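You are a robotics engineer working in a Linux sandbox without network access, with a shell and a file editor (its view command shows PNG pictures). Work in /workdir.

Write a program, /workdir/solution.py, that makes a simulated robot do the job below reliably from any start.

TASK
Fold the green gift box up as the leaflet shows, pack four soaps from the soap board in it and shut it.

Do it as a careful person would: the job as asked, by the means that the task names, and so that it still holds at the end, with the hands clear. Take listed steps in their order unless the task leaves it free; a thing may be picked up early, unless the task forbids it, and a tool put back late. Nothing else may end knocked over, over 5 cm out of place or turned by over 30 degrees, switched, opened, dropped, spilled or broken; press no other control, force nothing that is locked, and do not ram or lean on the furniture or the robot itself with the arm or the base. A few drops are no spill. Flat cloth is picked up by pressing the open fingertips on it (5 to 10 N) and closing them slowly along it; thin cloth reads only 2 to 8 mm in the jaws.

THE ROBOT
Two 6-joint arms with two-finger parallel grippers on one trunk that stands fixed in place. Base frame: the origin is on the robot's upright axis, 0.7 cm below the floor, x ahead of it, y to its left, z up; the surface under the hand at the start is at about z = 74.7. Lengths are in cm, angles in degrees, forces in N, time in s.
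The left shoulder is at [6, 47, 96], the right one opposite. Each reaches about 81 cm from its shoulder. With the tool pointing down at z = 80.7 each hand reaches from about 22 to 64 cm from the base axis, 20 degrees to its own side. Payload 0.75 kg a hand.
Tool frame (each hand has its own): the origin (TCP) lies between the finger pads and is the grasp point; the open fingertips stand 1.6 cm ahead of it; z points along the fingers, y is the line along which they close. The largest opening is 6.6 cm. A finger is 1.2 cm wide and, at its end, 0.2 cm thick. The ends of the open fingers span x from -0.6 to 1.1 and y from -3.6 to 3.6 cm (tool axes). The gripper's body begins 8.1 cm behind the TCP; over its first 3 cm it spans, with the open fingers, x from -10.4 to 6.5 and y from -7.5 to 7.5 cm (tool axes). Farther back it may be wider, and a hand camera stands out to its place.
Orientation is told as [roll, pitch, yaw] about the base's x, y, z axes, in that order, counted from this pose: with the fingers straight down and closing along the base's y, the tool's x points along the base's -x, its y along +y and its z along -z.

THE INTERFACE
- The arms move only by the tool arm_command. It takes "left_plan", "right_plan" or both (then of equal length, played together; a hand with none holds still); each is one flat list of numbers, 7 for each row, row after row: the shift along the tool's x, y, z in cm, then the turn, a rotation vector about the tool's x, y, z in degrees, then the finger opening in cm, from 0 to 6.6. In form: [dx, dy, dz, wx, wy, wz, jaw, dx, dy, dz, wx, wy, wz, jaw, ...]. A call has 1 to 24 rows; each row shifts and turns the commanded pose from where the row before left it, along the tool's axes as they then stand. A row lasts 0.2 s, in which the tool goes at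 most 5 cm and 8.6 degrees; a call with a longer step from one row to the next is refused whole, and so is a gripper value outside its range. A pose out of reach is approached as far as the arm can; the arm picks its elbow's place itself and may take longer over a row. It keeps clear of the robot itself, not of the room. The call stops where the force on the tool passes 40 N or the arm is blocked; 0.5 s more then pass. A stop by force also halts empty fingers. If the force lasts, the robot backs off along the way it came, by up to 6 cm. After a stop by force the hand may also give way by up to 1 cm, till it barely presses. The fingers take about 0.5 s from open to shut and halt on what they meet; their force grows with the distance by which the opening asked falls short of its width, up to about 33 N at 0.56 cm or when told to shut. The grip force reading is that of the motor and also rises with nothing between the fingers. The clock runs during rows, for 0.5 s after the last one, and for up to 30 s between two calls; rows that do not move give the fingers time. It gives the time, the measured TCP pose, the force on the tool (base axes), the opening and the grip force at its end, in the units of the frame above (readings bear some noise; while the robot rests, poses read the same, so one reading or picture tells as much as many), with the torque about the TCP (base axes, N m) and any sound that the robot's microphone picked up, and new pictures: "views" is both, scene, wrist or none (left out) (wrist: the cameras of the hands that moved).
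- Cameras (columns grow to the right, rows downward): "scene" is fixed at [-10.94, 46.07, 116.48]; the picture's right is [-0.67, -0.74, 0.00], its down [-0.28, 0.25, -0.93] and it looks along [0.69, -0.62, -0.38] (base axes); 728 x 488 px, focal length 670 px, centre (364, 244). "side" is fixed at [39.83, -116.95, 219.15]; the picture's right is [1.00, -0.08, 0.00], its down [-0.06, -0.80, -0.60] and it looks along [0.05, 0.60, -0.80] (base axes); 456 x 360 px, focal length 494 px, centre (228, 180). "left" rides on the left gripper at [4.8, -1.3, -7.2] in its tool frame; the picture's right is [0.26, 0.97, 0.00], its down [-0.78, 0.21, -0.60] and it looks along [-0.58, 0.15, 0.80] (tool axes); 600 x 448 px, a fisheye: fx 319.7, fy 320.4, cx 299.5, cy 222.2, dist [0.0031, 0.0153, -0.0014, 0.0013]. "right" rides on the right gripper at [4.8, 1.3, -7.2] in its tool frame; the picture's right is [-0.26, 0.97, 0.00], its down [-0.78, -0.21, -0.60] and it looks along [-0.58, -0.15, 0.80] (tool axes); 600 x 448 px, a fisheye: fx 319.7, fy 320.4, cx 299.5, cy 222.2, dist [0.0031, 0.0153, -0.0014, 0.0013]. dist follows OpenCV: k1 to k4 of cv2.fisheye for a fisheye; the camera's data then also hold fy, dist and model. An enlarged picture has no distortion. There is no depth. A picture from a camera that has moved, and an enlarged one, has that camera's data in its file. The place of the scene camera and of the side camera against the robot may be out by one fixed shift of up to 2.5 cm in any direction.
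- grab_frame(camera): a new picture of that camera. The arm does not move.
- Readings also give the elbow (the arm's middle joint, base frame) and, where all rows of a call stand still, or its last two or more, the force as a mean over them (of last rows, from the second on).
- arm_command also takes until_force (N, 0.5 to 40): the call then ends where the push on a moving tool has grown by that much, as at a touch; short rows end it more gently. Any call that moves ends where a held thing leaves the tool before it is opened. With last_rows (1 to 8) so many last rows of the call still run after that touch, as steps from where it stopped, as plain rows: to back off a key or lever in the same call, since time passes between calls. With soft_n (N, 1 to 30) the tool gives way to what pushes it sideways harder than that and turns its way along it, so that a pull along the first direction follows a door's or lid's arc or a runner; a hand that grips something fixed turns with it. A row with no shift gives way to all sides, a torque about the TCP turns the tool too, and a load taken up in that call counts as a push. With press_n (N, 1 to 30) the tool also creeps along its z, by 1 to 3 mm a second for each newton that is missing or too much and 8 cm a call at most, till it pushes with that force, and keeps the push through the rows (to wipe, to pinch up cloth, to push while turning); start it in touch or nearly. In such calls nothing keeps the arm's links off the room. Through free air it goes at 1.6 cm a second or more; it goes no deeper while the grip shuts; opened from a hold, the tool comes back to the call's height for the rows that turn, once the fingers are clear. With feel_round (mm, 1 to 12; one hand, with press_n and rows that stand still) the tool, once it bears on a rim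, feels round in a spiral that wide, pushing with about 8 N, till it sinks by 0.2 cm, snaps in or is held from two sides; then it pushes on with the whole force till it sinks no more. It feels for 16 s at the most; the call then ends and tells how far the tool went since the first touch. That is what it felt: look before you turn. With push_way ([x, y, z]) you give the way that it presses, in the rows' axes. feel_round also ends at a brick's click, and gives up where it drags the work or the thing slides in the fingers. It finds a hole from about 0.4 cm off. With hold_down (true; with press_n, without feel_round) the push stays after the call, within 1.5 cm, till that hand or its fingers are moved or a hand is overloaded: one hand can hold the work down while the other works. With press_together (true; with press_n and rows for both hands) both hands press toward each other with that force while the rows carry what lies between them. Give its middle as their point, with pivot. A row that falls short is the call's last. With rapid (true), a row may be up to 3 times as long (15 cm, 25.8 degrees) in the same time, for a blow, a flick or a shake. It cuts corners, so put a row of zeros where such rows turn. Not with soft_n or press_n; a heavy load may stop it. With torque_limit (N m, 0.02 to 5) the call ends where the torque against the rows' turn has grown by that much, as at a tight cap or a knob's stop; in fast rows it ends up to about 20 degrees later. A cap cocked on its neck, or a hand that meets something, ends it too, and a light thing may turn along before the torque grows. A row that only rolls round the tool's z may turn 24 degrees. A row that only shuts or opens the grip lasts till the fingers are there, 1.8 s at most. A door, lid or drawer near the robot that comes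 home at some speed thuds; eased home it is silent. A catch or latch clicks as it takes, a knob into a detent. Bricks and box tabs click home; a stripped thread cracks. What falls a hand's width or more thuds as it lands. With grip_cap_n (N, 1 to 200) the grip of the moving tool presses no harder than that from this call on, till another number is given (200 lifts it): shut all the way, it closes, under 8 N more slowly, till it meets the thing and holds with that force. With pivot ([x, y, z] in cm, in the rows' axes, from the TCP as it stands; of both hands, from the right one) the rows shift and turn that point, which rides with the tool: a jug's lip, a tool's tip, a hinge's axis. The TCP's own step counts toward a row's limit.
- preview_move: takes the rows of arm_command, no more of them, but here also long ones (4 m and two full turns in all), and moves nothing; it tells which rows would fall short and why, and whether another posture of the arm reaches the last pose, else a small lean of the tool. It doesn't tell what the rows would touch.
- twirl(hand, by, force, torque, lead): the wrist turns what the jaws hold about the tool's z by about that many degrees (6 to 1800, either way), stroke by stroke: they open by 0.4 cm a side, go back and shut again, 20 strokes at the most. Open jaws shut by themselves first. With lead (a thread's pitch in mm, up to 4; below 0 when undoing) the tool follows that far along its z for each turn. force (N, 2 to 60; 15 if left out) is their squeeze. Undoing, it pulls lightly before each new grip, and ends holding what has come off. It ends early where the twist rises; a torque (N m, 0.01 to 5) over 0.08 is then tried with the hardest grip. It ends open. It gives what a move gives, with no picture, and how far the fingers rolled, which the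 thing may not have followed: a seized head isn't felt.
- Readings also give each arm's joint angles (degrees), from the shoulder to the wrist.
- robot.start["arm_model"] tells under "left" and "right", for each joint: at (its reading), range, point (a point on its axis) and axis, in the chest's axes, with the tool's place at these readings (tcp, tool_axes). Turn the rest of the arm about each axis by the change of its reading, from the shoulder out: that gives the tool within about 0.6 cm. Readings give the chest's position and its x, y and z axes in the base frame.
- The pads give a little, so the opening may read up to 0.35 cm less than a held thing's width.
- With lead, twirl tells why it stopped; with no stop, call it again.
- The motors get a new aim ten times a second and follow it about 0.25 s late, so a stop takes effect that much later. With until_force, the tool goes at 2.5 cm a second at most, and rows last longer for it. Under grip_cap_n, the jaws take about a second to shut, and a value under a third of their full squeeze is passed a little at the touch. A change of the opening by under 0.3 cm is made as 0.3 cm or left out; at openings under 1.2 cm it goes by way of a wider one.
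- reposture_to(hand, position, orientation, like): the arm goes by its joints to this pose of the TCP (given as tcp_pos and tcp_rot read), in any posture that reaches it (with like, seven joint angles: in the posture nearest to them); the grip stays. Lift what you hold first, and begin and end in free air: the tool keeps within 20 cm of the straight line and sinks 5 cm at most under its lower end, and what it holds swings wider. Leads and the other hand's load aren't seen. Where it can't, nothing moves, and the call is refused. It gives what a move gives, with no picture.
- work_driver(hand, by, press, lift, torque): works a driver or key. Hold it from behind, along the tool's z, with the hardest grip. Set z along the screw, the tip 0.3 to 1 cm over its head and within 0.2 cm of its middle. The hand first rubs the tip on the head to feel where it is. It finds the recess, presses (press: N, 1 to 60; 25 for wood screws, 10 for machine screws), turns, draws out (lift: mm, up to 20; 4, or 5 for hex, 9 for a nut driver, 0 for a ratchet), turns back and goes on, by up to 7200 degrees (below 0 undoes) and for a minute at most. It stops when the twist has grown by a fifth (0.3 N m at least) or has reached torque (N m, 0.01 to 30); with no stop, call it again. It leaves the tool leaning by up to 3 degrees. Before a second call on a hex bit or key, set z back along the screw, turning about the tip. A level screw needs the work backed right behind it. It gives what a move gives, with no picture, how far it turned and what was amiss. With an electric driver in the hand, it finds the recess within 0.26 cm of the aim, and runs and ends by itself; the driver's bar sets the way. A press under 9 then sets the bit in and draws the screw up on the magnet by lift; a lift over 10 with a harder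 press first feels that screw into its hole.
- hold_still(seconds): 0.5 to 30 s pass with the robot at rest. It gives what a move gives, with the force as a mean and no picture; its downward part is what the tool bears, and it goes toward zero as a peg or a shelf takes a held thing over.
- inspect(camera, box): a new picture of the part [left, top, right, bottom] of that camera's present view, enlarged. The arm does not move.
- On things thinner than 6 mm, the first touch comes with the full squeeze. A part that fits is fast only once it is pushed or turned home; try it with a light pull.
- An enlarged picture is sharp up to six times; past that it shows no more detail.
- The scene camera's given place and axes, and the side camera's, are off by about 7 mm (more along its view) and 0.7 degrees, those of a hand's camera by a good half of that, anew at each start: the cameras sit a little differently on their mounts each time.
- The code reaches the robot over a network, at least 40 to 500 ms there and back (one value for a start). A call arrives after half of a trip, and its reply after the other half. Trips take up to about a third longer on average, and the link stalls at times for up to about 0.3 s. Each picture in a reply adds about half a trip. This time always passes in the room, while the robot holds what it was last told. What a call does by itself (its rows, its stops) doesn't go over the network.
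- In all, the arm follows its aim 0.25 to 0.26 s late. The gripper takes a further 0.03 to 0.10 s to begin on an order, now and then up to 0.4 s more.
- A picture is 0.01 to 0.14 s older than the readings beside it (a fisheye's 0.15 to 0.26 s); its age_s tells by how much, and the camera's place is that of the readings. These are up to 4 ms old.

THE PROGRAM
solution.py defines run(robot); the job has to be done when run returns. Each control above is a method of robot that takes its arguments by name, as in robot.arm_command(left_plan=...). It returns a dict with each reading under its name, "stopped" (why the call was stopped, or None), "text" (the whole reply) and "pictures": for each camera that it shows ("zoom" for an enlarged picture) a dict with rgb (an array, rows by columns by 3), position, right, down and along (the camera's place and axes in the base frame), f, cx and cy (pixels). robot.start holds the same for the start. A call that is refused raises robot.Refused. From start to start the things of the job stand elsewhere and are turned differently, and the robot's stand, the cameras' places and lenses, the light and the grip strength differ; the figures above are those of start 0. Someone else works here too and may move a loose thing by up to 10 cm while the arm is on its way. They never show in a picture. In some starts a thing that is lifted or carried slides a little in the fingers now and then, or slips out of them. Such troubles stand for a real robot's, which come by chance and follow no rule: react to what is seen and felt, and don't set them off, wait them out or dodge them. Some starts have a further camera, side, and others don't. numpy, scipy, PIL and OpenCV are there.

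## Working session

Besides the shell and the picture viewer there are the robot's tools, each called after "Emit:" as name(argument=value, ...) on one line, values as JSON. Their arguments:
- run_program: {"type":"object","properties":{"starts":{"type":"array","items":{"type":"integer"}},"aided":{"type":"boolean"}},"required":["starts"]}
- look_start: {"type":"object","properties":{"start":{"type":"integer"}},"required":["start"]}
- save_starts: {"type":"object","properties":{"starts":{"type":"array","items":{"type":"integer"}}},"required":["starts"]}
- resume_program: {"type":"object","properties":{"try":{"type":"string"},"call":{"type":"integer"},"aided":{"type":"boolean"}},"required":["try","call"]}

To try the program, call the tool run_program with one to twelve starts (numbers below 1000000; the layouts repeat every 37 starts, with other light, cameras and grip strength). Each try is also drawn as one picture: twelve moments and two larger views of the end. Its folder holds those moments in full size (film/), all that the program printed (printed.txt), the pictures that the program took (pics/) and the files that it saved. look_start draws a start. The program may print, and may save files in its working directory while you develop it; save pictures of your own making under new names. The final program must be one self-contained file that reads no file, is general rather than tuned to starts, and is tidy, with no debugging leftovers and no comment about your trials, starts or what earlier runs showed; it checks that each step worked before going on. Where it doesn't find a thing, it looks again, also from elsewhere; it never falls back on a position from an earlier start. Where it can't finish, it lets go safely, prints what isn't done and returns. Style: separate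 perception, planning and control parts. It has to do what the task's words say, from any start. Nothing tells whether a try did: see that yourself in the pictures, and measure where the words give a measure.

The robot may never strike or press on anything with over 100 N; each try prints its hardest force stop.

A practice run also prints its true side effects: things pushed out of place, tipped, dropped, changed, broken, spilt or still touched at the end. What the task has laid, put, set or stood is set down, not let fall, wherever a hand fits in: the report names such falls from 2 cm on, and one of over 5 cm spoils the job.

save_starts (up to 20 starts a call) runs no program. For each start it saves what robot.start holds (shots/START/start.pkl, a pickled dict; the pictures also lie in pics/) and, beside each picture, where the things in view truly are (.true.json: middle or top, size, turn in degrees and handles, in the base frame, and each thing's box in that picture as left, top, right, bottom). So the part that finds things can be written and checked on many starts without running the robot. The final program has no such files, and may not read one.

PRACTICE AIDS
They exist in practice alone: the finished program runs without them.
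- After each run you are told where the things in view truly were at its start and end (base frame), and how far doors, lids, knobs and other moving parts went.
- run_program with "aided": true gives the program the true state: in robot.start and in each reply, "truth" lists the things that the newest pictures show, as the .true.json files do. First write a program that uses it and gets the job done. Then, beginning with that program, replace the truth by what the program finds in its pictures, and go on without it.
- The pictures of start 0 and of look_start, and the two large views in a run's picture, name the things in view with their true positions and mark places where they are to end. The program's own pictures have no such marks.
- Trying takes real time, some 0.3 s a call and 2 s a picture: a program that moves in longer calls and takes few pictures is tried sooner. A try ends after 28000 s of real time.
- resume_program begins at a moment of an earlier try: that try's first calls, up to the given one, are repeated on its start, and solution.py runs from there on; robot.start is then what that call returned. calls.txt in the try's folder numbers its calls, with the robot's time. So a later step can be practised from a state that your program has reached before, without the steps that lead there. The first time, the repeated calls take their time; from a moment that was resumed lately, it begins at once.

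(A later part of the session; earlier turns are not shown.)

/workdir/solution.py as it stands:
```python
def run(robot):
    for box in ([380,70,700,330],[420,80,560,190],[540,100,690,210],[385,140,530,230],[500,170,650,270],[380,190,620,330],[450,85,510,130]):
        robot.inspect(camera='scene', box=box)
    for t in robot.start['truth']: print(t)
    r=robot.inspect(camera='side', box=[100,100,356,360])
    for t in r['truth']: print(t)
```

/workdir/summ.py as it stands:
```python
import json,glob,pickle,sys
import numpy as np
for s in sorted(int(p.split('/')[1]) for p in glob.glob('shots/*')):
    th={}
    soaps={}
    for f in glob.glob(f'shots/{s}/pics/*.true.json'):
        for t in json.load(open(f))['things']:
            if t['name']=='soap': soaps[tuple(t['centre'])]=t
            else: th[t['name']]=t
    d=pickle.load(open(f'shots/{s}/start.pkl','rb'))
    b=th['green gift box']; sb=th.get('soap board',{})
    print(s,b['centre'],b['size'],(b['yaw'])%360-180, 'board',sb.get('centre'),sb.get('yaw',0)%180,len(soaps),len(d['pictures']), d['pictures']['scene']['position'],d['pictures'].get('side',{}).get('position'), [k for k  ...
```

Emit:
run_program(starts=[8], aided=true)

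```text
start 8: the program ran to its end; ended at 2 s after 8 calls; force stops 0; side effects: none; picture: runs/003_start8/film.png
truly, at the start (base frame, cm): green gift box middle [42.2, -14.3, 74.4], turned -145.0 degrees; soap middle [46.4, 31.6, 76.1], turned -34.0 degrees; green gift box inside top [42.3, -14.4, 74.6], turned -145.0 degrees; soap middle [50.1, 38.3, 76.1], turned -37.0 degrees; soap middle [37.8, 19.1, 76.1], turned -33.0 degrees; soap middle [41.5, 25.8, 76.1], turned -38.0 degrees; soap board middle [43.9, 28.7, 74.7], turned -35.0 degrees; green gift box front wall middle [35.9, -5.4, 74.4], turned to -0.0 degrees (shut 90.0, open 0.0); green gift box wall top middle [34.1, -2.8, 74.4], turned to -0.0 degrees (shut 90.0, open 0.0); green gift box inner wall middle [32.3, -0.4, 74.4], turned to 0.0 degrees (shut 90.0, open 0.0); green gift box right front ear middle [25.8, -12.6, 74.4], turned to -0.0 degrees (shut 90.0, open 0.0); green gift box right side middle [32.0, -21.5, 74.4], turned to 0.0 degrees (shut 90.0, open 0.0); green gift box left front ear middle [46.1, 1.6, 74.4], turned to -0.0 degrees (shut 90.0, open 0.0); green gift box left side middle [52.3, -7.1, 74.4], turned to 0.0 degrees (shut 90.0, open 0.0); green gift box back wall middle [48.5, -23.2, 74.4], turned to -0.0 degrees (shut 90.0, open 0.0); green gift box right back ear middle [38.2, -30.2, 74.4], turned to 0.0 degrees (shut 90.0, open 0.0)
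truly, at the end (base frame, cm): green gift box middle [42.2, -14.3, 74.4], turned -145.0 degrees; soap middle [46.4, 31.6, 76.1], turned -34.0 degrees; green gift box inside top [42.3, -14.4, 74.6], turned -145.0 degrees; soap middle [50.1, 38.3, 76.1], turned -37.0 degrees; soap middle [37.8, 19.1, 76.1], turned -33.0 degrees; soap middle [41.5, 25.8, 76.1], turned -38.0 degrees; soap board middle [43.9, 28.7, 74.7], turned -35.0 degrees; green gift box front wall middle [35.9, -5.4, 74.4], turned to -0.0 degrees (shut 90.0, open 0.0); green gift box wall top middle [34.1, -2.8, 74.4], turned to -0.0 degrees (shut 90.0, open 0.0); green gift box inner wall middle [32.3, -0.4, 74.4], turned to 0.0 degrees (shut 90.0, open 0.0); green gift box right front ear middle [25.8, -12.6, 74.4], turned to -0.0 degrees (shut 90.0, open 0.0); green gift box right side middle [32.0, -21.5, 74.4], turned to 0.0 degrees (shut 90.0, open 0.0); green gift box left front ear middle [46.1, 1.6, 74.4], turned to -0.0 degrees (shut 90.0, open 0.0); green gift box left side middle [52.3, -7.1, 74.4], turned to 0.0 degrees (shut 90.0, open 0.0); green gift box back wall middle [48.5, -23.2, 74.4], turned to -0.0 degrees (shut 90.0, open 0.0); green gift box right back ear middle [38.2, -30.2, 74.4], turned to 0.0 degrees (shut 90.0, open 0.0)
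truly, parts that move: green gift box front wall turns from 90 (shut) to 0 (open) degrees: -0 at the start, -0 to -0 on the way, -0 at the end; green gift box wall top turns from 90 (shut) to 0 (open) degrees: -0 at the start, -0 to -0 on the way, -0 at the end; green gift box inner wall turns from 90 (shut) to 0 (open) degrees: 0 at the start, 0 to 0 on the way, 0 at the end; green gift box right front ear turns from 90 (shut) to 0 (open) degrees: -0 at the start, -0 to -0 on the way, -0 at the end; green gift box right side turns from 90 (shut) to 0 (open) degrees: 0 at the start, 0 to 0 on the way, 0 at the end; green gift box left front ear turns from 90 (shut) to 0 (open) degrees: -0 at the start, -0 to -0 on the way, -0 at the end; green gift box left side turns from 90 (shut) to 0 (open) degrees: 0 at the start, 0 to 0 on the way, 0 at the end; green gift box back wall turns from 90 (shut) to 0 (open) degrees: -0 at the start, -0 to -0 on the way, -0 at the end
oap', 'centre': [46.4, 31.6, 76.1], 'size': [6.8, 4.4, 2.0], 'yaw': -34.0, 'tilt': 0, 'foot_top_z': [75.1, 77.1]}
{'name': 'green gift box inside', 'top': [42.3, -14.4, 74.6], 'size': [16.6, 12.6], 'yaw': -145.0}
{'name': 'soap', 'centre': [50.1, 38.3, 76.1], 'size': [6.8, 4.4, 2.0], 'yaw': -37.0, 'tilt': 0, 'foot_top_z': [75.1, 77.1]}
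{'name': 'soap', 'centre': [37.8, 19.1, 76.1], 'size': [6.8, 4.4, 2.0], 'yaw': -33.0, 'tilt': 0, 'foot_top_z': [75.1, 77.1]}
{'name': 'soap', 'centre': [41.5, 25.8, 76.1], 'size': [6.8, 4.4, 2.0], 'yaw': -38.0, 'tilt': 0, 'foot_top_z': [75.1, 77.1]}
{'name': 'soap board', 'centre': [43.9, 28.7, 74.7], 'size': [13.0, 30.0, 0.8], 'yaw': -35.0, 'tilt': 0, 'foot_top_z': [74.3, 75.1]}
{'name': 'green gift box front wall', 'centre': [35.9, -5.4, 74.4], 'moves': 'turns', 'axis': [0.82, 0.58, 0.0], 'pivot': [37.5, -7.6, 74.4], 'now': -0.0, 'shut_open': [90.0, 0.0]}
{'name': 'green gift box wall top', 'centre': [34.1, -2.8, 74.4], 'moves': 'turns', 'axis': [0.82, 0.58, 0.0], 'pivot': [34.3, -3.1, 74.4], 'now': -0.0, 'shut_open': [90.0, 0.0]}
{'name': 'green gift box inner wall', 'centre': [32.3, -0.4, 74.4], 'handles': [[31.2, 1.2, 74.4]], 'moves': 'turns', 'axis': [0.82, 0.58, 0.0], 'pivot': [33.9, -2.6, 74.4], 'now': 0.0, 'shut_open': [90.0, 0.0]}
{'name': 'green gift box right front ear', 'centre': [25.8, -12.6, 74.4], 'handles': [[24.9, -10.6, 74.4]], 'moves': 'turns', 'axis': [0.82, 0.58, 0.0], 'pivot': [27.5, -15.1, 74.4], 'now': -0.0, 'shut_open': [90.0, 0.0]}
{'name': 'green gift box right side', 'centre': [32.0, -21.5, 74.4], 'moves': 'turns', 'axis': [-0.58, 0.82, 0.0], 'pivot': [34.3, -19.9, 74.4], 'now': 0.0, 'shut_open': [90.0, 0.0]}
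{'name': 'green gift box left front ear', 'centre': [46.1, 1.6, 74.4], 'handles': [[43.9, 2.9, 74.4]], 'moves': 'turns', 'axis': [0.82, 0.58, 0.0], 'pivot': [47.9, -0.7, 74.4], 'now': -0.0, 'shut_open': [90.0, 0.0]}
{'name': 'green gift box left side', 'centre': [52.3, -7.1, 74.4], 'moves': 'turns', 'axis': [0.58, -0.82, 0.0], 'pivot': [50.1, -8.7, 74.4], 'now': 0.0, 'shut_open': [90.0, 0.0]}
{'name': 'green gift box back wall', 'centre': [48.5, -23.2, 74.4], 'moves': 'turns', 'axis': [-0.82, -0.58, 0.0], 'pivot': [46.9, -21.0, 74.4], 'now': -0.0, 'shut_open': [90.0, 0.0]}
{'name': 'green gift box right back ear', 'centre': [38.2, -30.2, 74.4], 'handles': [[39.9, -31.8, 74.4]], 'moves': 'turns', 'axis': [-0.82, -0.58, 0.0], 'pivot': [36.5, -27.9, 74.4], 'now': 0.0, 'shut_open': [90.0, 0.0]}
```

```bash
cd /workdir; ls -R runs/003_start8; cat runs/003_start8/calls.txt; cat runs/003_start8/pics/*1*.json | head -5
```

```text
runs/003_start8:
calls.txt
film
film.png
pics
printed.txt
solution.py

runs/003_start8/film:
00_0s.png
01_0s.png
02_0s.png
03_0s.png
04_0s.png
05_0s.png
06_2s.png
07_2s.png
08_2s.png
09_2s.png
10_2s.png
11_2s.png

runs/003_start8/pics:
000_left.json
000_left.png
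000_right.json
000_right.png
000_scene.json
000_scene.png
000_side.json
000_side.png
001_zoom.json
001_zoom.png
002_zoom.json
002_zoom.png
003_zoom.json
003_zoom.png
004_zoom.json
004_zoom.png
005_zoom.json
005_zoom.png
006_zoom.json
006_zoom.png
007_zoom.json
007_zoom.png
008_zoom.json
008_zoom.png
1 0.1 s inspect
2 0.3 s inspect
3 0.5 s inspect
4 0.7 s inspect
5 0.8 s inspect
6 1.0 s inspect
7 1.2 s inspect
8 1.4 s inspect
{"position": [3.34, -80.54, 125.0], "right": [0.8423, -0.5389, 0.0], "down": [-0.2362, -0.3691, -0.8989], "along": [0.4844, 0.7572, -0.4382], "f": 1258.3, "cx": 44.8, "cy": 326.6, "age_s": 0.027}
```

View /workdir/runs/003_start8/pics/001_zoom.png

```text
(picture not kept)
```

```bash
cd /workdir; cat > mont.py <<'E'
import sys
from PIL import Image, ImageDraw
def mont(files,out,cols=3,w=None):
    ims=[Image.open(f).convert('RGB') for f in files]
    if w: ims=[im.resize((w,int(im.size[1]*w/im.size[0]))) for im in ims]
    W=max(i.size[0] for i in ims);H=max(i.size[1] for i in ims)
    rows=(len(ims)+cols-1)//cols
    M=Image.new('RGB',(W*cols,H*rows))
    for i,im in enumerate(ims):
        ImageDraw.Draw(im).text((3,3),files[i].split('/')[-1],fill=(255,255,0))
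        M.paste(im,(i%cols*W,i//cols*H))
    M.save(out)
if __name__=='__main__':
    mont(sys.argv[4:],sys.argv[1],int(sys.argv[2]),int(sys.argv[3]) or None)
E
python3 mont.py pics/m.png 3 0 runs/003_start8/pics/00[2-7]_zoom.png
```

```text
(no output)
```

View /workdir/pics/m.png

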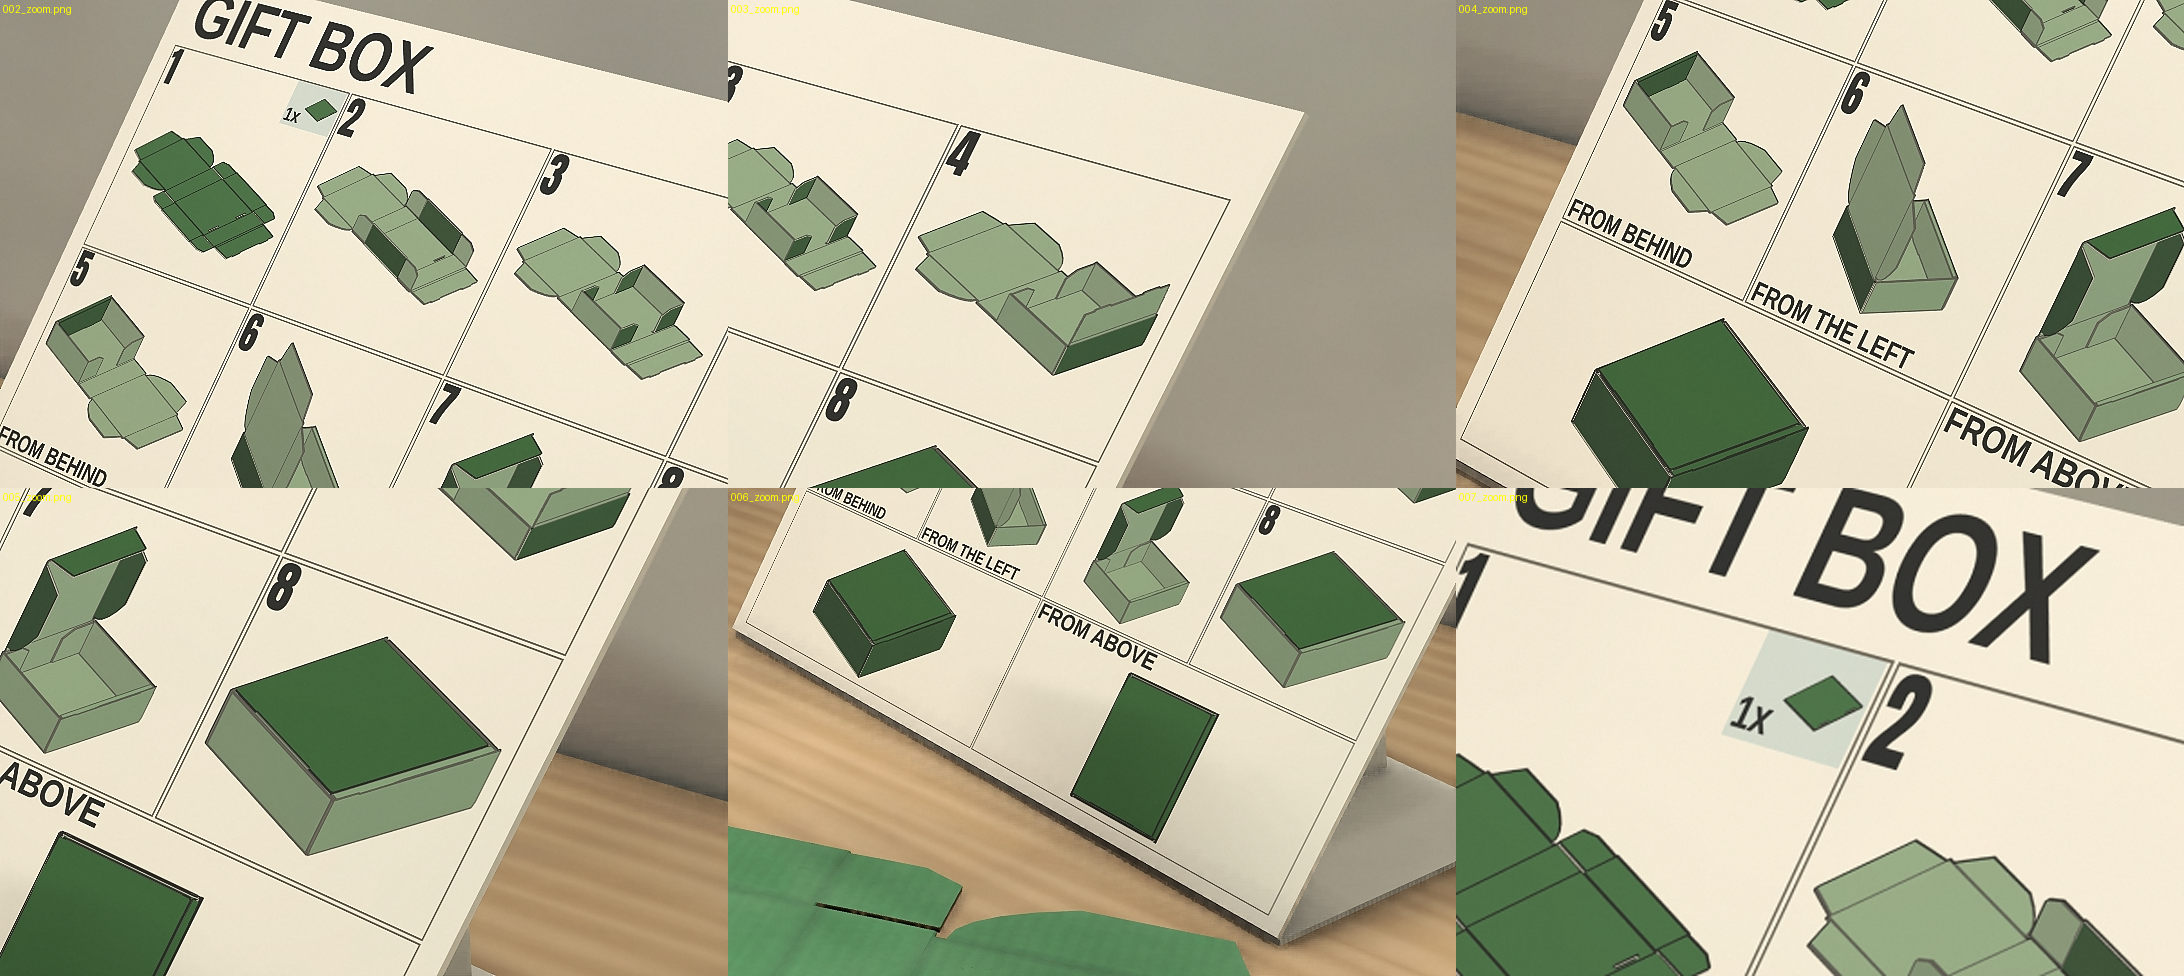

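```bash
cd /workdir; cat > geo0.py <<'E'
import json,glob,pickle,sys,collections
import numpy as np
acc=collections.defaultdict(list)
cnt=collections.Counter()
for s in range(40):
    th={}
    for f in glob.glob(f'shots/{s}/pics/*.true.json'):
        T=json.load(open(f))['things']; cnt[len(T)]+=1
        for t in T: th[t['name']]=t
    b=th['green gift box']; c=np.array(b['centre'])
    a=np.radians(b['yaw']+180)
    if 'green gift box inner wall' in th and 'green gift box back wall' in th:
        d=np.array(th['green gift box inner wall']['centre'])-th['green gift box back wall']['centre']
        a=np.arctan2(d[1],d[0])-np.pi/2
    R=np.array([[np.cos(a),np.sin(a),0],[-np.sin(a),np.cos(a),0],[0,0,1]])
    for n,t in th.items():
        if 'gift' not in n: continue
        for k in ('centre','pivot','top'):
            if k in t: acc[n,k].append(R@(np.array(t[k])-c))
        if 'handles' in t: acc[n,'h'].append(R@(np.array(t['handles'][0])-c))
        if 'axis' in t: acc[n,'axis'].append(R@np.array(t['axis']))
        if 'foot_top_z' in t: acc[n,'ft'].append(np.array(t['foot_top_z'])-c[2])
for k in sorted(acc): print(k,len(acc[k]),np.mean(acc[k],0).round(2))
print(cnt)
E
python3 geo0.py
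cat > rect0.py <<'E'
import json,pickle,numpy as np,cv2,sys
def proj(p,P):
    d=P-np.array(p['position']); x=d@np.array(p['right']);y=d@np.array(p['down']);z=d@np.array(p['along'])
    if p.get('model')=='fisheye':
        r=np.hypot(x,y); th=np.arctan2(r,z); k=p['dist']; td=th*(1+k[0]*th**2+k[1]*th**4+k[2]*th**6+k[3]*th**8)
        return p['cx']+p['f']*td*x/r,p['cy']+p['fy']*td*y/r
    return p['cx']+p['f']*x/z,p['cy']+p['f']*y/z
out=[]
for s,cam in ((8,'scene'),(2,'scene'),(32,'side')):
    d=pickle.load(open(f'shots/{s}/start.pkl','rb'))
    b=[t for t in json.load(open(f'shots/{s}/pics/000_{cam}.true.json'))['things'] if t['name']=='green gift box'][0]
    a=np.radians(b['yaw']+180);c=b['centre']
    S=18
    U,V=np.meshgrid(np.arange(-18*S,18*S)/S,-np.arange(-24*S,38*S)/S)
    P=np.stack([c[0]+U*np.cos(a)-V*np.sin(a),c[1]+U*np.sin(a)+V*np.cos(a),0*U+c[2]+.12],-1)
    x,y=proj(d['pictures'][cam],P)
    out.append(cv2.remap(d['pictures'][cam]['rgb'],x.astype('f4'),y.astype('f4'),cv2.INTER_CUBIC))
cv2.imwrite('pics/m.png',np.hstack(out)[...,::-1])
E
python3 rect0.py
```

```text
('gift box leaflet', 'centre') 4 [33.76 -3.72 13.15]
('gift box leaflet', 'ft') 4 [-0.13 26.4 ]
('green gift box', 'centre') 40 [0. 0. 0.]
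('green gift box', 'ft') 40 [-0.15  0.15]
('green gift box back wall', 'axis') 39 [-1.  0.  0.]
('green gift box back wall', 'centre') 39 [-1.000e-02 -1.093e+01  0.000e+00]
('green gift box back wall', 'pivot') 39 [-0.01 -8.16  0.  ]
('green gift box front wall', 'axis') 40 [ 1. -0.  0.]
('green gift box front wall', 'centre') 40 [ 0.   10.92  0.  ]
('green gift box front wall', 'pivot') 40 [0.01 8.15 0.  ]
('green gift box inner wall', 'axis') 39 [ 1. -0.  0.]
('green gift box inner wall', 'centre') 39 [-1.000e-02  1.705e+01  0.000e+00]
('green gift box inner wall', 'h') 39 [ 0.   18.97  0.  ]
('green gift box inner wall', 'pivot') 39 [-0.   14.33  0.  ]
('green gift box inside', 'top') 40 [-0.   -0.17  0.15]
('green gift box left back ear', 'axis') 12 [-1.  0.  0.]
('green gift box left back ear', 'centre') 12 [ 12.4  -10.76   0.  ]
('green gift box left back ear', 'h') 12 [ 11.3  -13.02   0.  ]
('green gift box left back ear', 'pivot') 12 [12.47 -7.83  0.  ]
('green gift box left front ear', 'axis') 33 [ 1. -0.  0.]
('green gift box left front ear', 'centre') 33 [12.39 10.76  0.  ]
('green gift box left front ear', 'h') 33 [11.3  13.01  0.  ]
('green gift box left front ear', 'pivot') 33 [12.48  7.82  0.  ]
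('green gift box left lid wing', 'axis') 2 [-0.01 -1.    0.  ]
('green gift box left lid wing', 'centre') 2 [ 11.22 -21.7    0.  ]
('green gift box left lid wing', 'h') 2 [ 13.03 -22.98   0.  ]
('green gift box left lid wing', 'pivot') 2 [  9.1  -21.35   0.  ]
('green gift box left side', 'axis') 34 [-0. -1.  0.]
('green gift box left side', 'centre') 34 [12.42 -0.    0.  ]
('green gift box left side', 'pivot') 34 [ 9.65 -0.    0.  ]
('green gift box lid', 'axis') 4 [-1.  0.  0.]
('green gift box lid', 'centre') 4 [ -0.07 -21.32   0.  ]
('green gift box lid', 'pivot') 4 [ -0.05 -13.67   0.  ]
('green gift box right back ear', 'axis') 32 [-1.  0.  0.]
('green gift box right back ear', 'centre') 32 [-12.41 -10.75   0.  ]
('green gift box right back ear', 'h') 32 [-11.99 -13.01   0.  ]
('green gift box right back ear', 'pivot') 32 [-12.49  -7.82   0.  ]
('green gift box right front ear', 'axis') 36 [ 1. -0.  0.]
('green gift box right front ear', 'centre') 36 [-12.4   10.76   0.  ]
('green gift box right front ear', 'h') 36 [-11.97  13.02   0.  ]
('green gift box right front ear', 'pivot') 36 [-12.49   7.82   0.  ]
('green gift box right lid wing', 'axis') 9 [0. 1. 0.]
('green gift box right lid wing', 'centre') 9 [-11.35 -21.67   0.  ]
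('green gift box right lid wing', 'h') 9 [-13.12 -22.99   0.  ]
('green gift box right lid wing', 'pivot') 9 [ -9.2  -21.33   0.  ]
('green gift box right side', 'axis') 39 [0. 1. 0.]
('green gift box right side', 'centre') 39 [-12.43  -0.     0.  ]
('green gift box right side', 'pivot') 39 [-9.66 -0.    0.  ]
('green gift box wall top', 'axis') 39 [ 1. -0.  0.]
('green gift box wall top', 'centre') 39 [-0.   14.01  0.  ]
('green gift box wall top', 'pivot') 39 [-0.   13.66  0.  ]
Counter({16: 148, 15: 12})
```

View /workdir/pics/m.png

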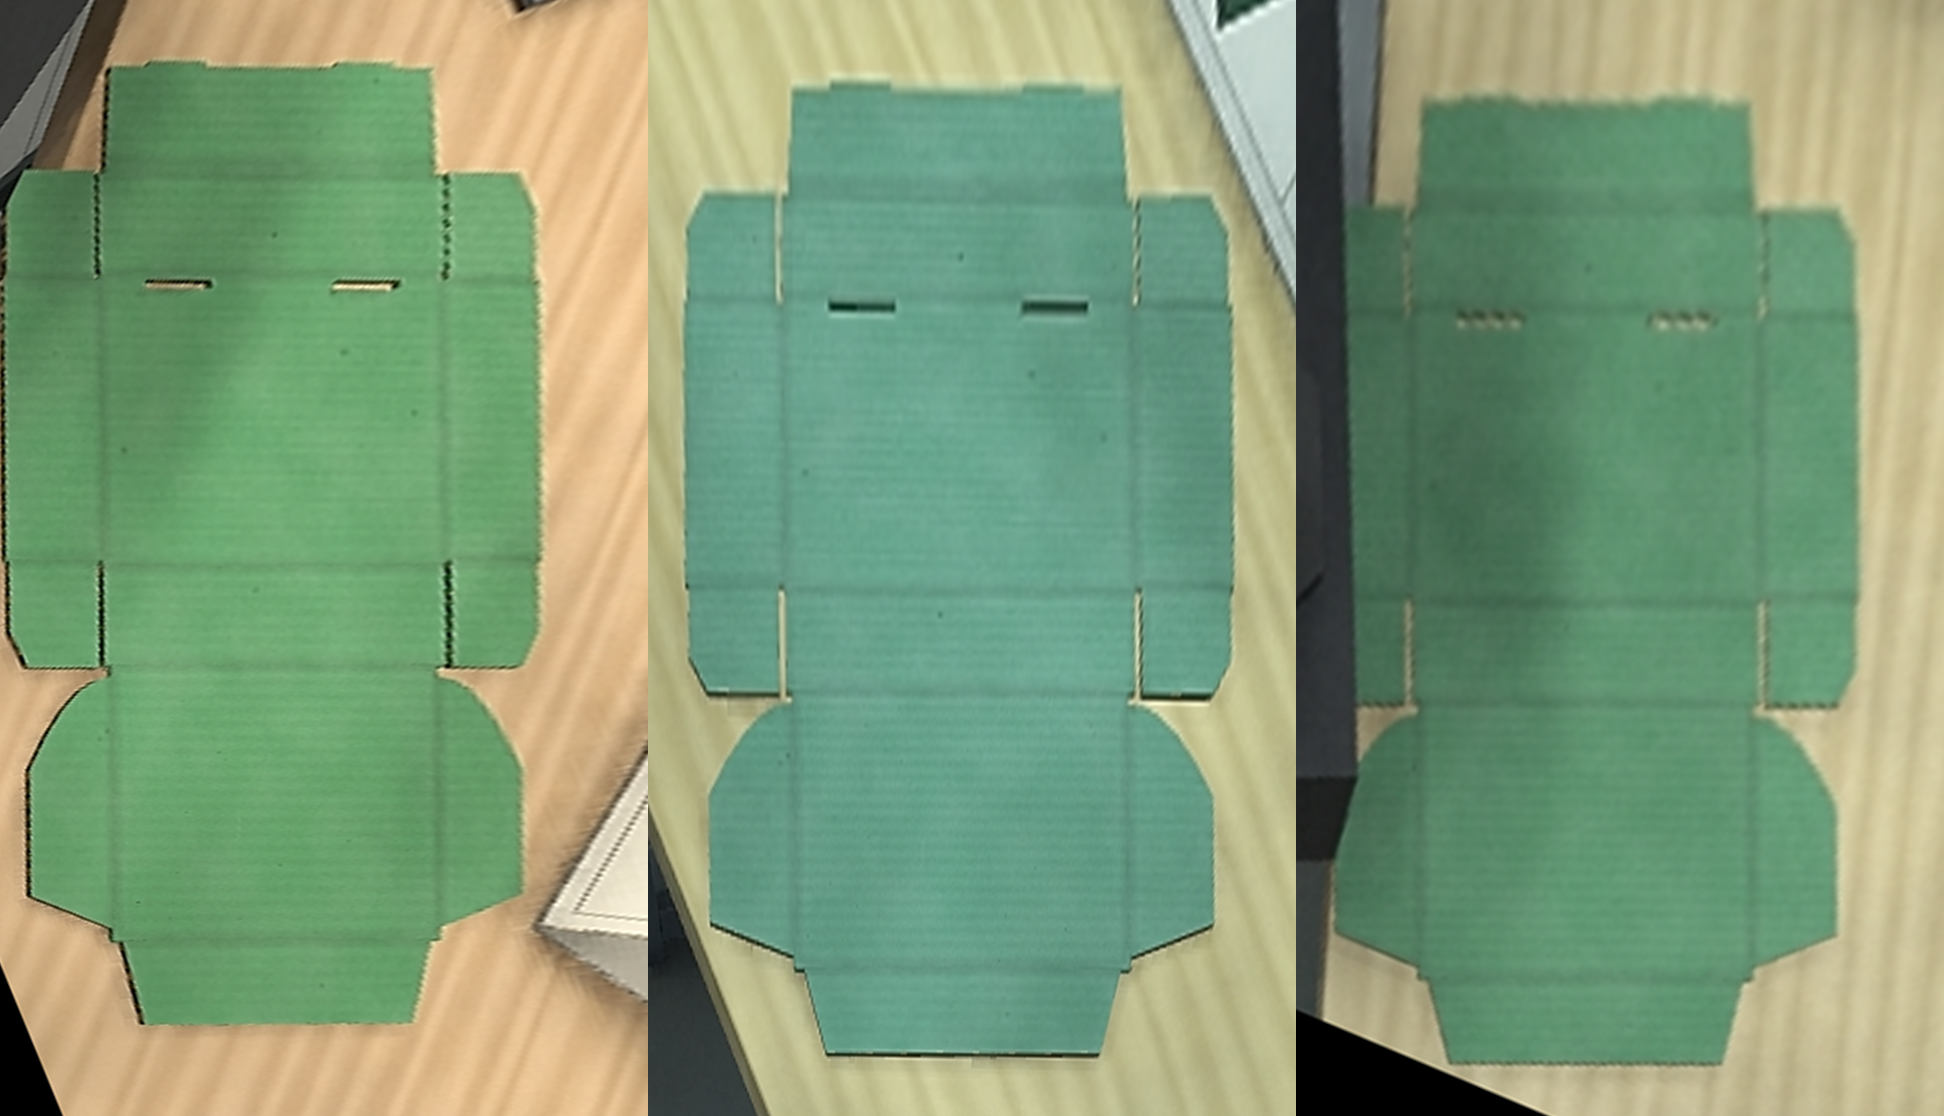

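```bash
cd /workdir; cat > top0.py <<'E'
import json,pickle,numpy as np,cv2,sys
from rect0 import proj
out=[]
S=2.6
for s in range(37):
    d=pickle.load(open(f'shots/{s}/start.pkl','rb'))
    b=[t for t in json.load(open(f'shots/{s}/pics/000_side.true.json'))['things'] if t['name']=='green gift box'][0]
    c=b['centre']
    Y,X=np.meshgrid(60-np.arange(int(135*S))/S,95-np.arange(int(95*S))/S)
    P=np.stack([X,Y,0*X+c[2]],-1)
    x,y=proj(d['pictures']['side'],P)
    im=cv2.remap(d['pictures']['side']['rgb'],x.astype('f4'),y.astype('f4'),cv2.INTER_CUBIC)
    for sy in (47,-47):
        cv2.circle(im,(int((60-sy)*S),int(89*S)),int(59*S),(255,0,0),1)
    cv2.putText(im,str(s),(5,20),0,.7,(255,255,0),2)
    out.append(im)
while len(out)%6: out.append(0*out[0])
cv2.imwrite('pics/m.png',np.vstack([np.hstack(out[i:i+6]) for i in range(0,len(out),6)])[...,::-1])
E
python3 top0.py; grep -h -o '{"name": "gift box leaflet[^}]*}' shots/*/pics/*.true.json | sort -u | cut -c1-150 | uniq
```

```text
{"name": "gift box leaflet", "centre": [57.8, -41.6, 86.4], "size": [42.0, 19.3, 26.5], "yaw": -101.0, "tilt": 0, "foot_top_z": [73.1, 99.6], "box": [
{"name": "gift box leaflet", "centre": [63.2, -16.0, 87.4], "size": [42.0, 19.3, 26.5], "yaw": -101.0, "tilt": 0, "foot_top_z": [74.1, 100.7], "box": 
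{"name": "gift box leaflet", "centre": [65.2, -44.6, 87.3], "size": [42.0, 19.3, 26.5], "yaw": -105.0, "tilt": 0, "foot_top_z": [74.0, 100.5], "box": 
{"name": "gift box leaflet", "centre": [72.1, -26.8, 86.8], "size": [42.0, 19.3, 26.5], "yaw": -79.0, "tilt": 0, "foot_top_z": [73.6, 100.1], "box": [
```

View /workdir/pics/m.png

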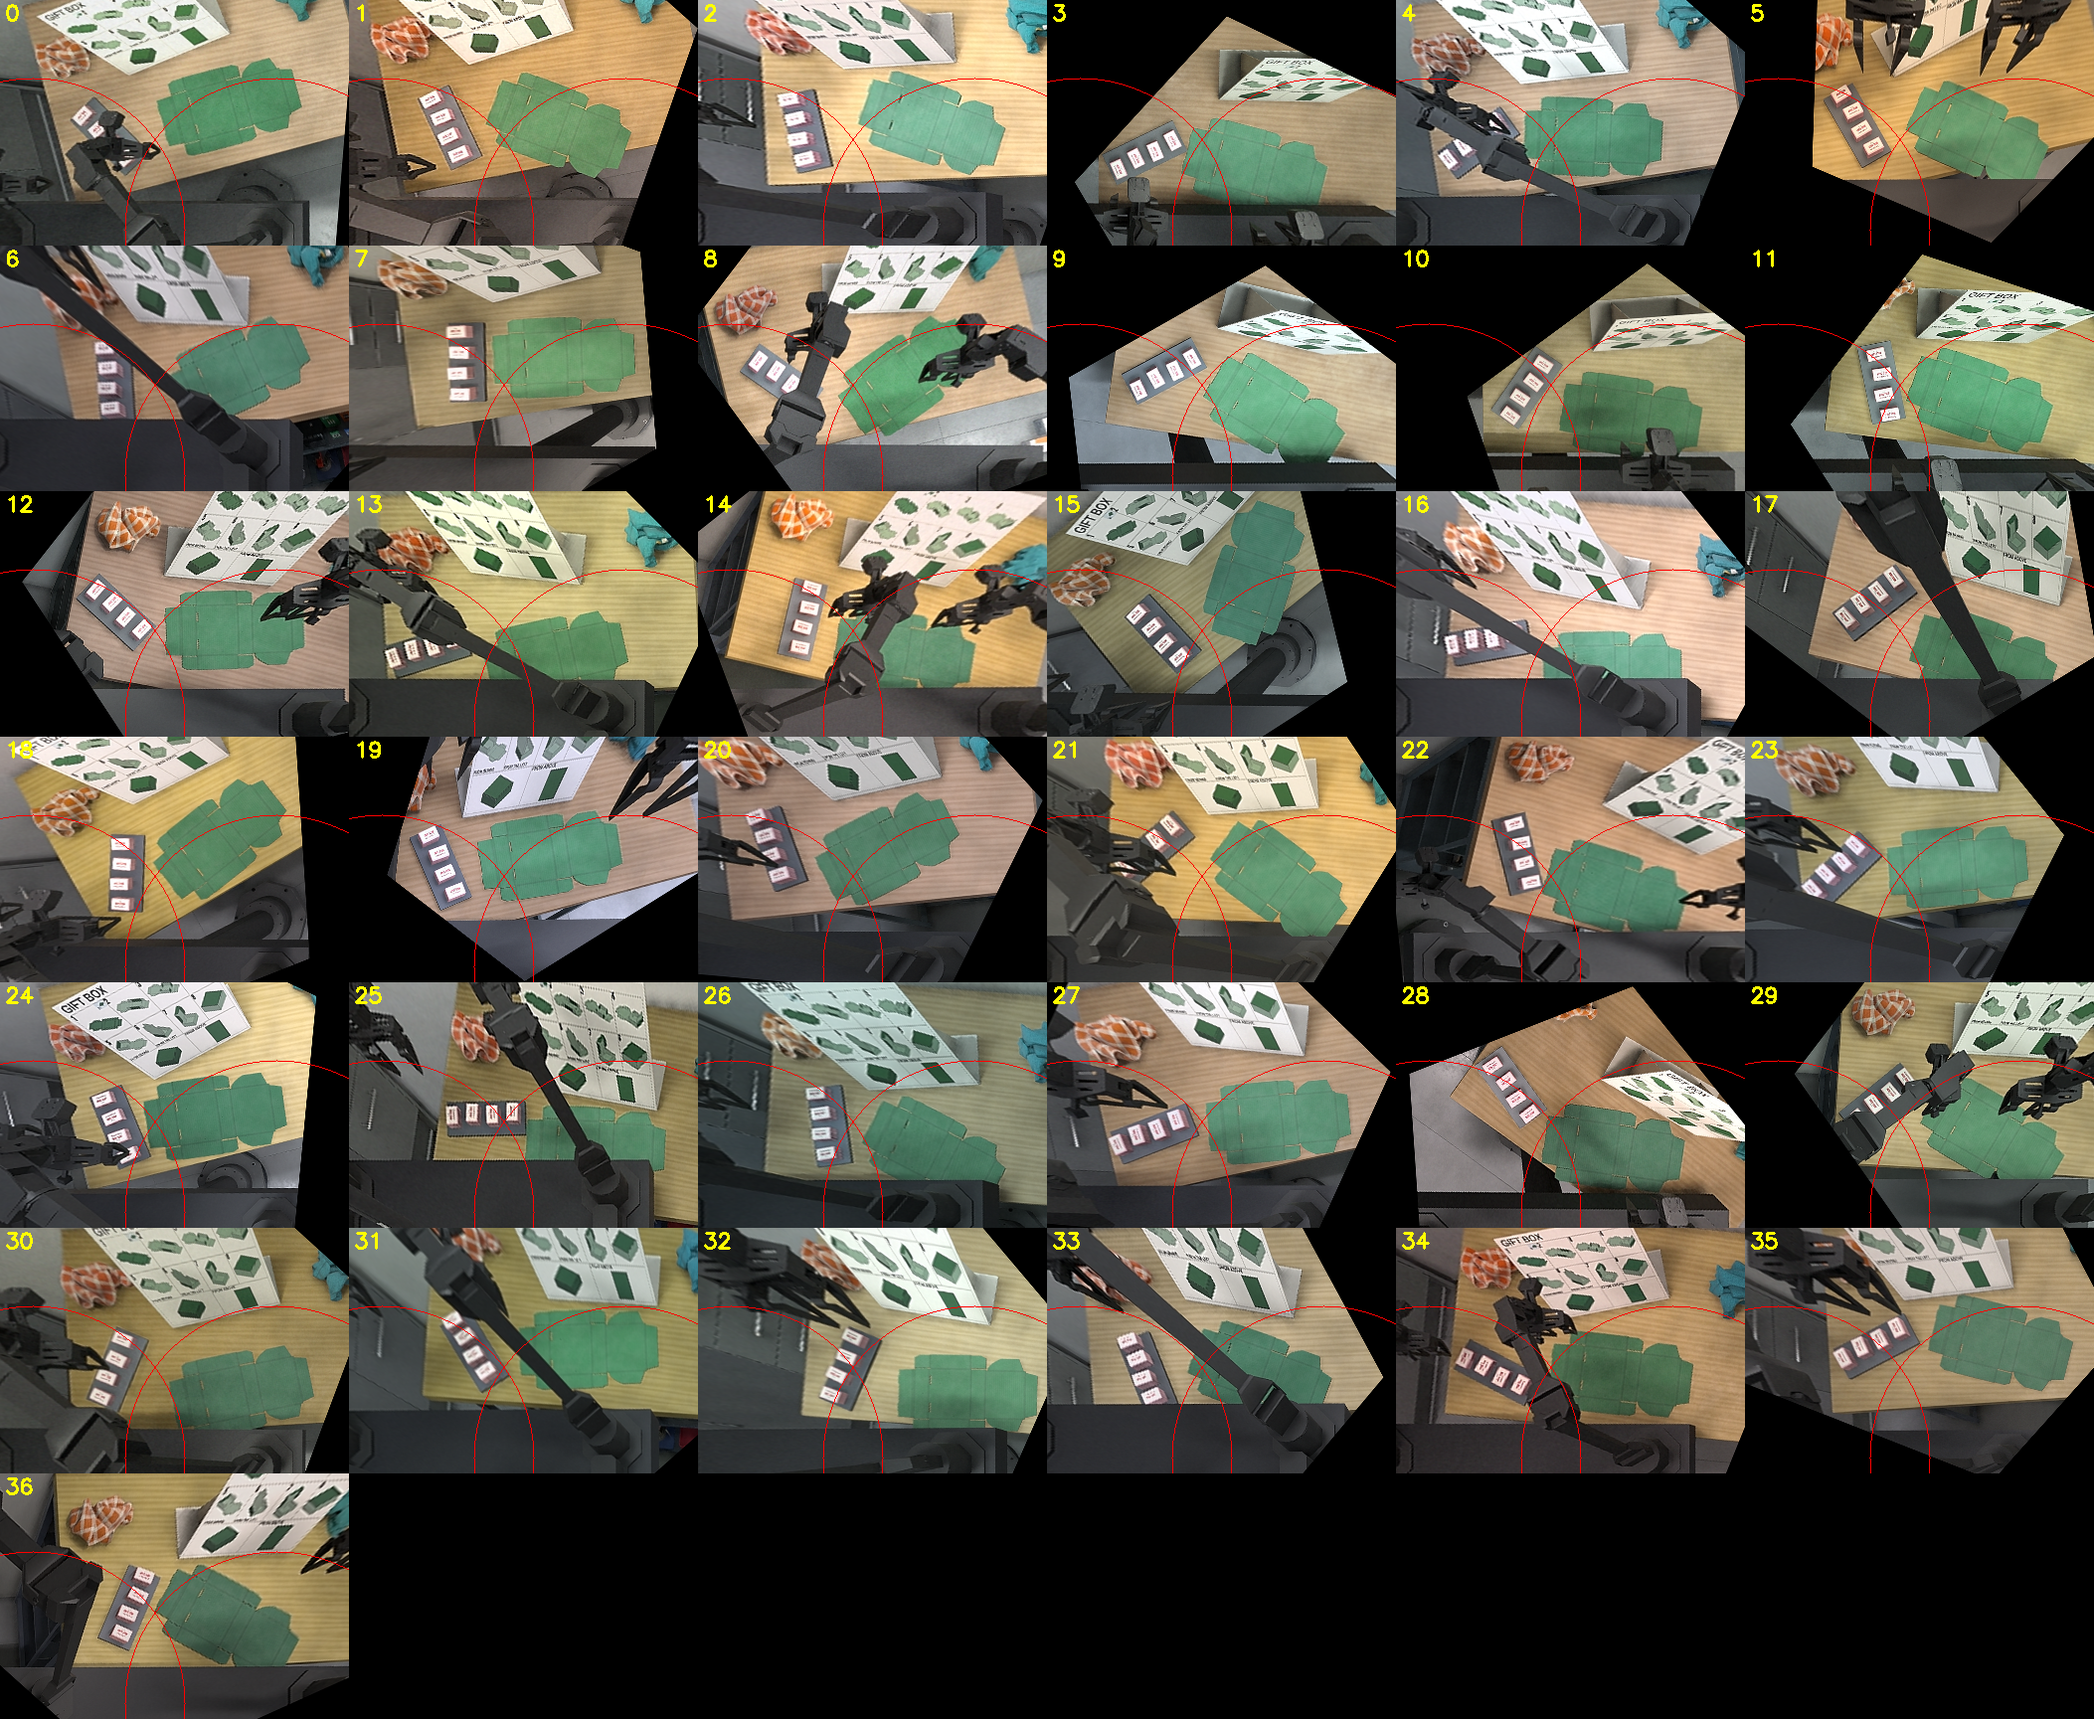

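```bash
mkdir -p /workdir/dev; cd /workdir
cat > dev/lib0.py <<'E'
import numpy as np, cv2
from scipy.spatial.transform import Rotation as Rot, Slerp
DOWN=np.diag([-1.,1,-1])
def rv(v,deg=True): return Rot.from_rotvec(np.array(v,float),degrees=deg).as_matrix()
def Rx(a): return rv([a,0,0])
def Ry(a): return rv([0,a,0])
def Rz(a): return rv([0,0,a])
def logr(R): return Rot.from_matrix(R).as_rotvec(degrees=True)
def pose(R=None,p=(0,0,0)):
    T=np.eye(4)
    if R is not None: T[:3,:3]=R
    T[:3,3]=p
    return T
def inv(T): return pose(T[:3,:3].T,-T[:3,:3].T@T[:3,3])
def read_pose(r,h): return pose(Rot.from_euler('xyz',r[h+'_tcp_rot'],degrees=True).as_matrix()@DOWN,r[h+'_tcp_pos'])
def blend(A,B,t): return pose(A[:3,:3]@rv(logr(A[:3,:3].T@B[:3,:3])*t),A[:3,3]*(1-t)+B[:3,3]*t)
np.set_printoptions(precision=2,suppress=True,linewidth=200)
class Bot:
    def __init__(s,robot):
        s.robot=robot; s.r=robot.start; s.n=0
        s.cmd={h:read_pose(s.r,h) for h in('left','right')}
        s.jaw={h:min(6.6,max(0,s.r[h+'_finger_gap'])) for h in s.cmd}
    def meas(s,h): return read_pose(s.r,h)
    def go(s,left=None,right=None,v=3.,w=8.,views=None,tag='',**kw):
        paths={h:p if isinstance(p,list) else [p] for h,p in (('left',left),('right',right)) if p is not None}
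        rows={h:[] for h in paths}
        for i in range(max(map(len,paths.values()))):
            n=1
            for h,p in paths.items():
                T,j=p[min(i,len(p)-1)]
                D=inv(s.cmd[h])@T
                n=max(n,int(np.ceil(np.linalg.norm(D[:3,3])/v)),int(np.ceil(np.linalg.norm(logr(D[:3,:3]))/w)))
            for h,p in paths.items():
                T,j=p[min(i,len(p)-1)]
                A=s.cmd[h];prev=A
                for k in range(1,n+1):
                    C=blend(A,T,k/n);D=inv(prev)@C;prev=C
                    rows[h].append([*D[:3,3],*logr(D[:3,:3]),float(np.clip(s.jaw[h]+(j-s.jaw[h])*k/n,0,6.6))])
                s.cmd[h]=T;s.jaw[h]=j
        N=len(next(iter(rows.values())))
        for a in range(0,N,24):
            args={h+'_plan':[float(x) for r in rows[h][a:a+24] for x in r] for h in rows}
            if views and a+24>=N: args['views']=views
            s.r=s.robot.arm_command(**args,**kw); s.n+=1
            if s.r['stopped']: print('STOP',s.r['stopped']); break
        for h in rows:
            M=s.meas(h)
            print(s.n,tag,h[0],'p',M[:3,3],'e',M[:3,3]-s.cmd[h][:3,3],'er',logr(M[:3,:3]@s.cmd[h][:3,:3].T).round(1),'F',s.r[h+'_wrist_force'],'gap',s.r[h+'_finger_gap'],s.r[h+'_finger_force'])
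        if 'sound' in s.r['text'].lower(): print([l for l in s.r['text'].split('\n') if 'sound' in l.lower()])
        if s.r.get('truth'): print('    ',tr(s.r))
        return s.r
def tr(r):
    o=[]
    for t in r['truth']:
        if t['name']=='green gift box': o.insert(0,f"box{t['centre']} {t['yaw']%360-180} t{t['tilt']}")
        elif 'now' in t and abs(t['now'])>=1: o.append(''.join(w[0] for w in t['name'].split()[3:])+'=%d'%t['now'])
    return ' '.join(o)
def true_box(r):
    th={t['name']:t for t in r['truth']}
    b=th['green gift box']
    return pose(Rz(b['yaw']+180),b['centre'])
E
cat > mk.sh <<'E'
#!/bin/bash
cd /workdir; cat "$@" > solution.py; python3 -m py_compile solution.py
E
chmod +x mk.sh
cat > dev/e.py <<'E'
def proj(p,P):
    d=P-np.array(p['position']); x=d@np.array(p['right']);y=d@np.array(p['down']);z=d@np.array(p['along'])
    return p['cx']+p['f']*x/z,p['cy']+p['f']*y/z
def run(robot):
    b=Bot(robot)
    sc=robot.start['pictures']['scene']
    P=np.array([40,-30,93.])
    d=P-sc['position']; a=np.degrees(np.arctan2(d[1],d[0]))
    for yaw,j in ((a,6.6),(a,0),(a-90,0)):
        r=b.go(right=(pose(Rz(yaw)@Ry(15)@DOWN,P),j))
        b.go(right=(pose(Rz(yaw)@Ry(15)@DOWN,P),j))
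        b.go(right=(pose(Rz(yaw)@Ry(15)@DOWN,P),j),views='wrist')
        x,y=proj(sc,P+[0,0,7])
        robot.inspect(camera='scene',box=[int(x-200),max(0,int(y-130)),int(x+200),int(y+130)])
    print(r['text']); print([k for k in r])
    r=robot.preview_move(right_plan=[0,0,-5,0,0,0,3, -50,0,0,0,0,0,3]);print(r)
E
./mk.sh dev/lib0.py dev/e.py
```

```text
(no output)
```

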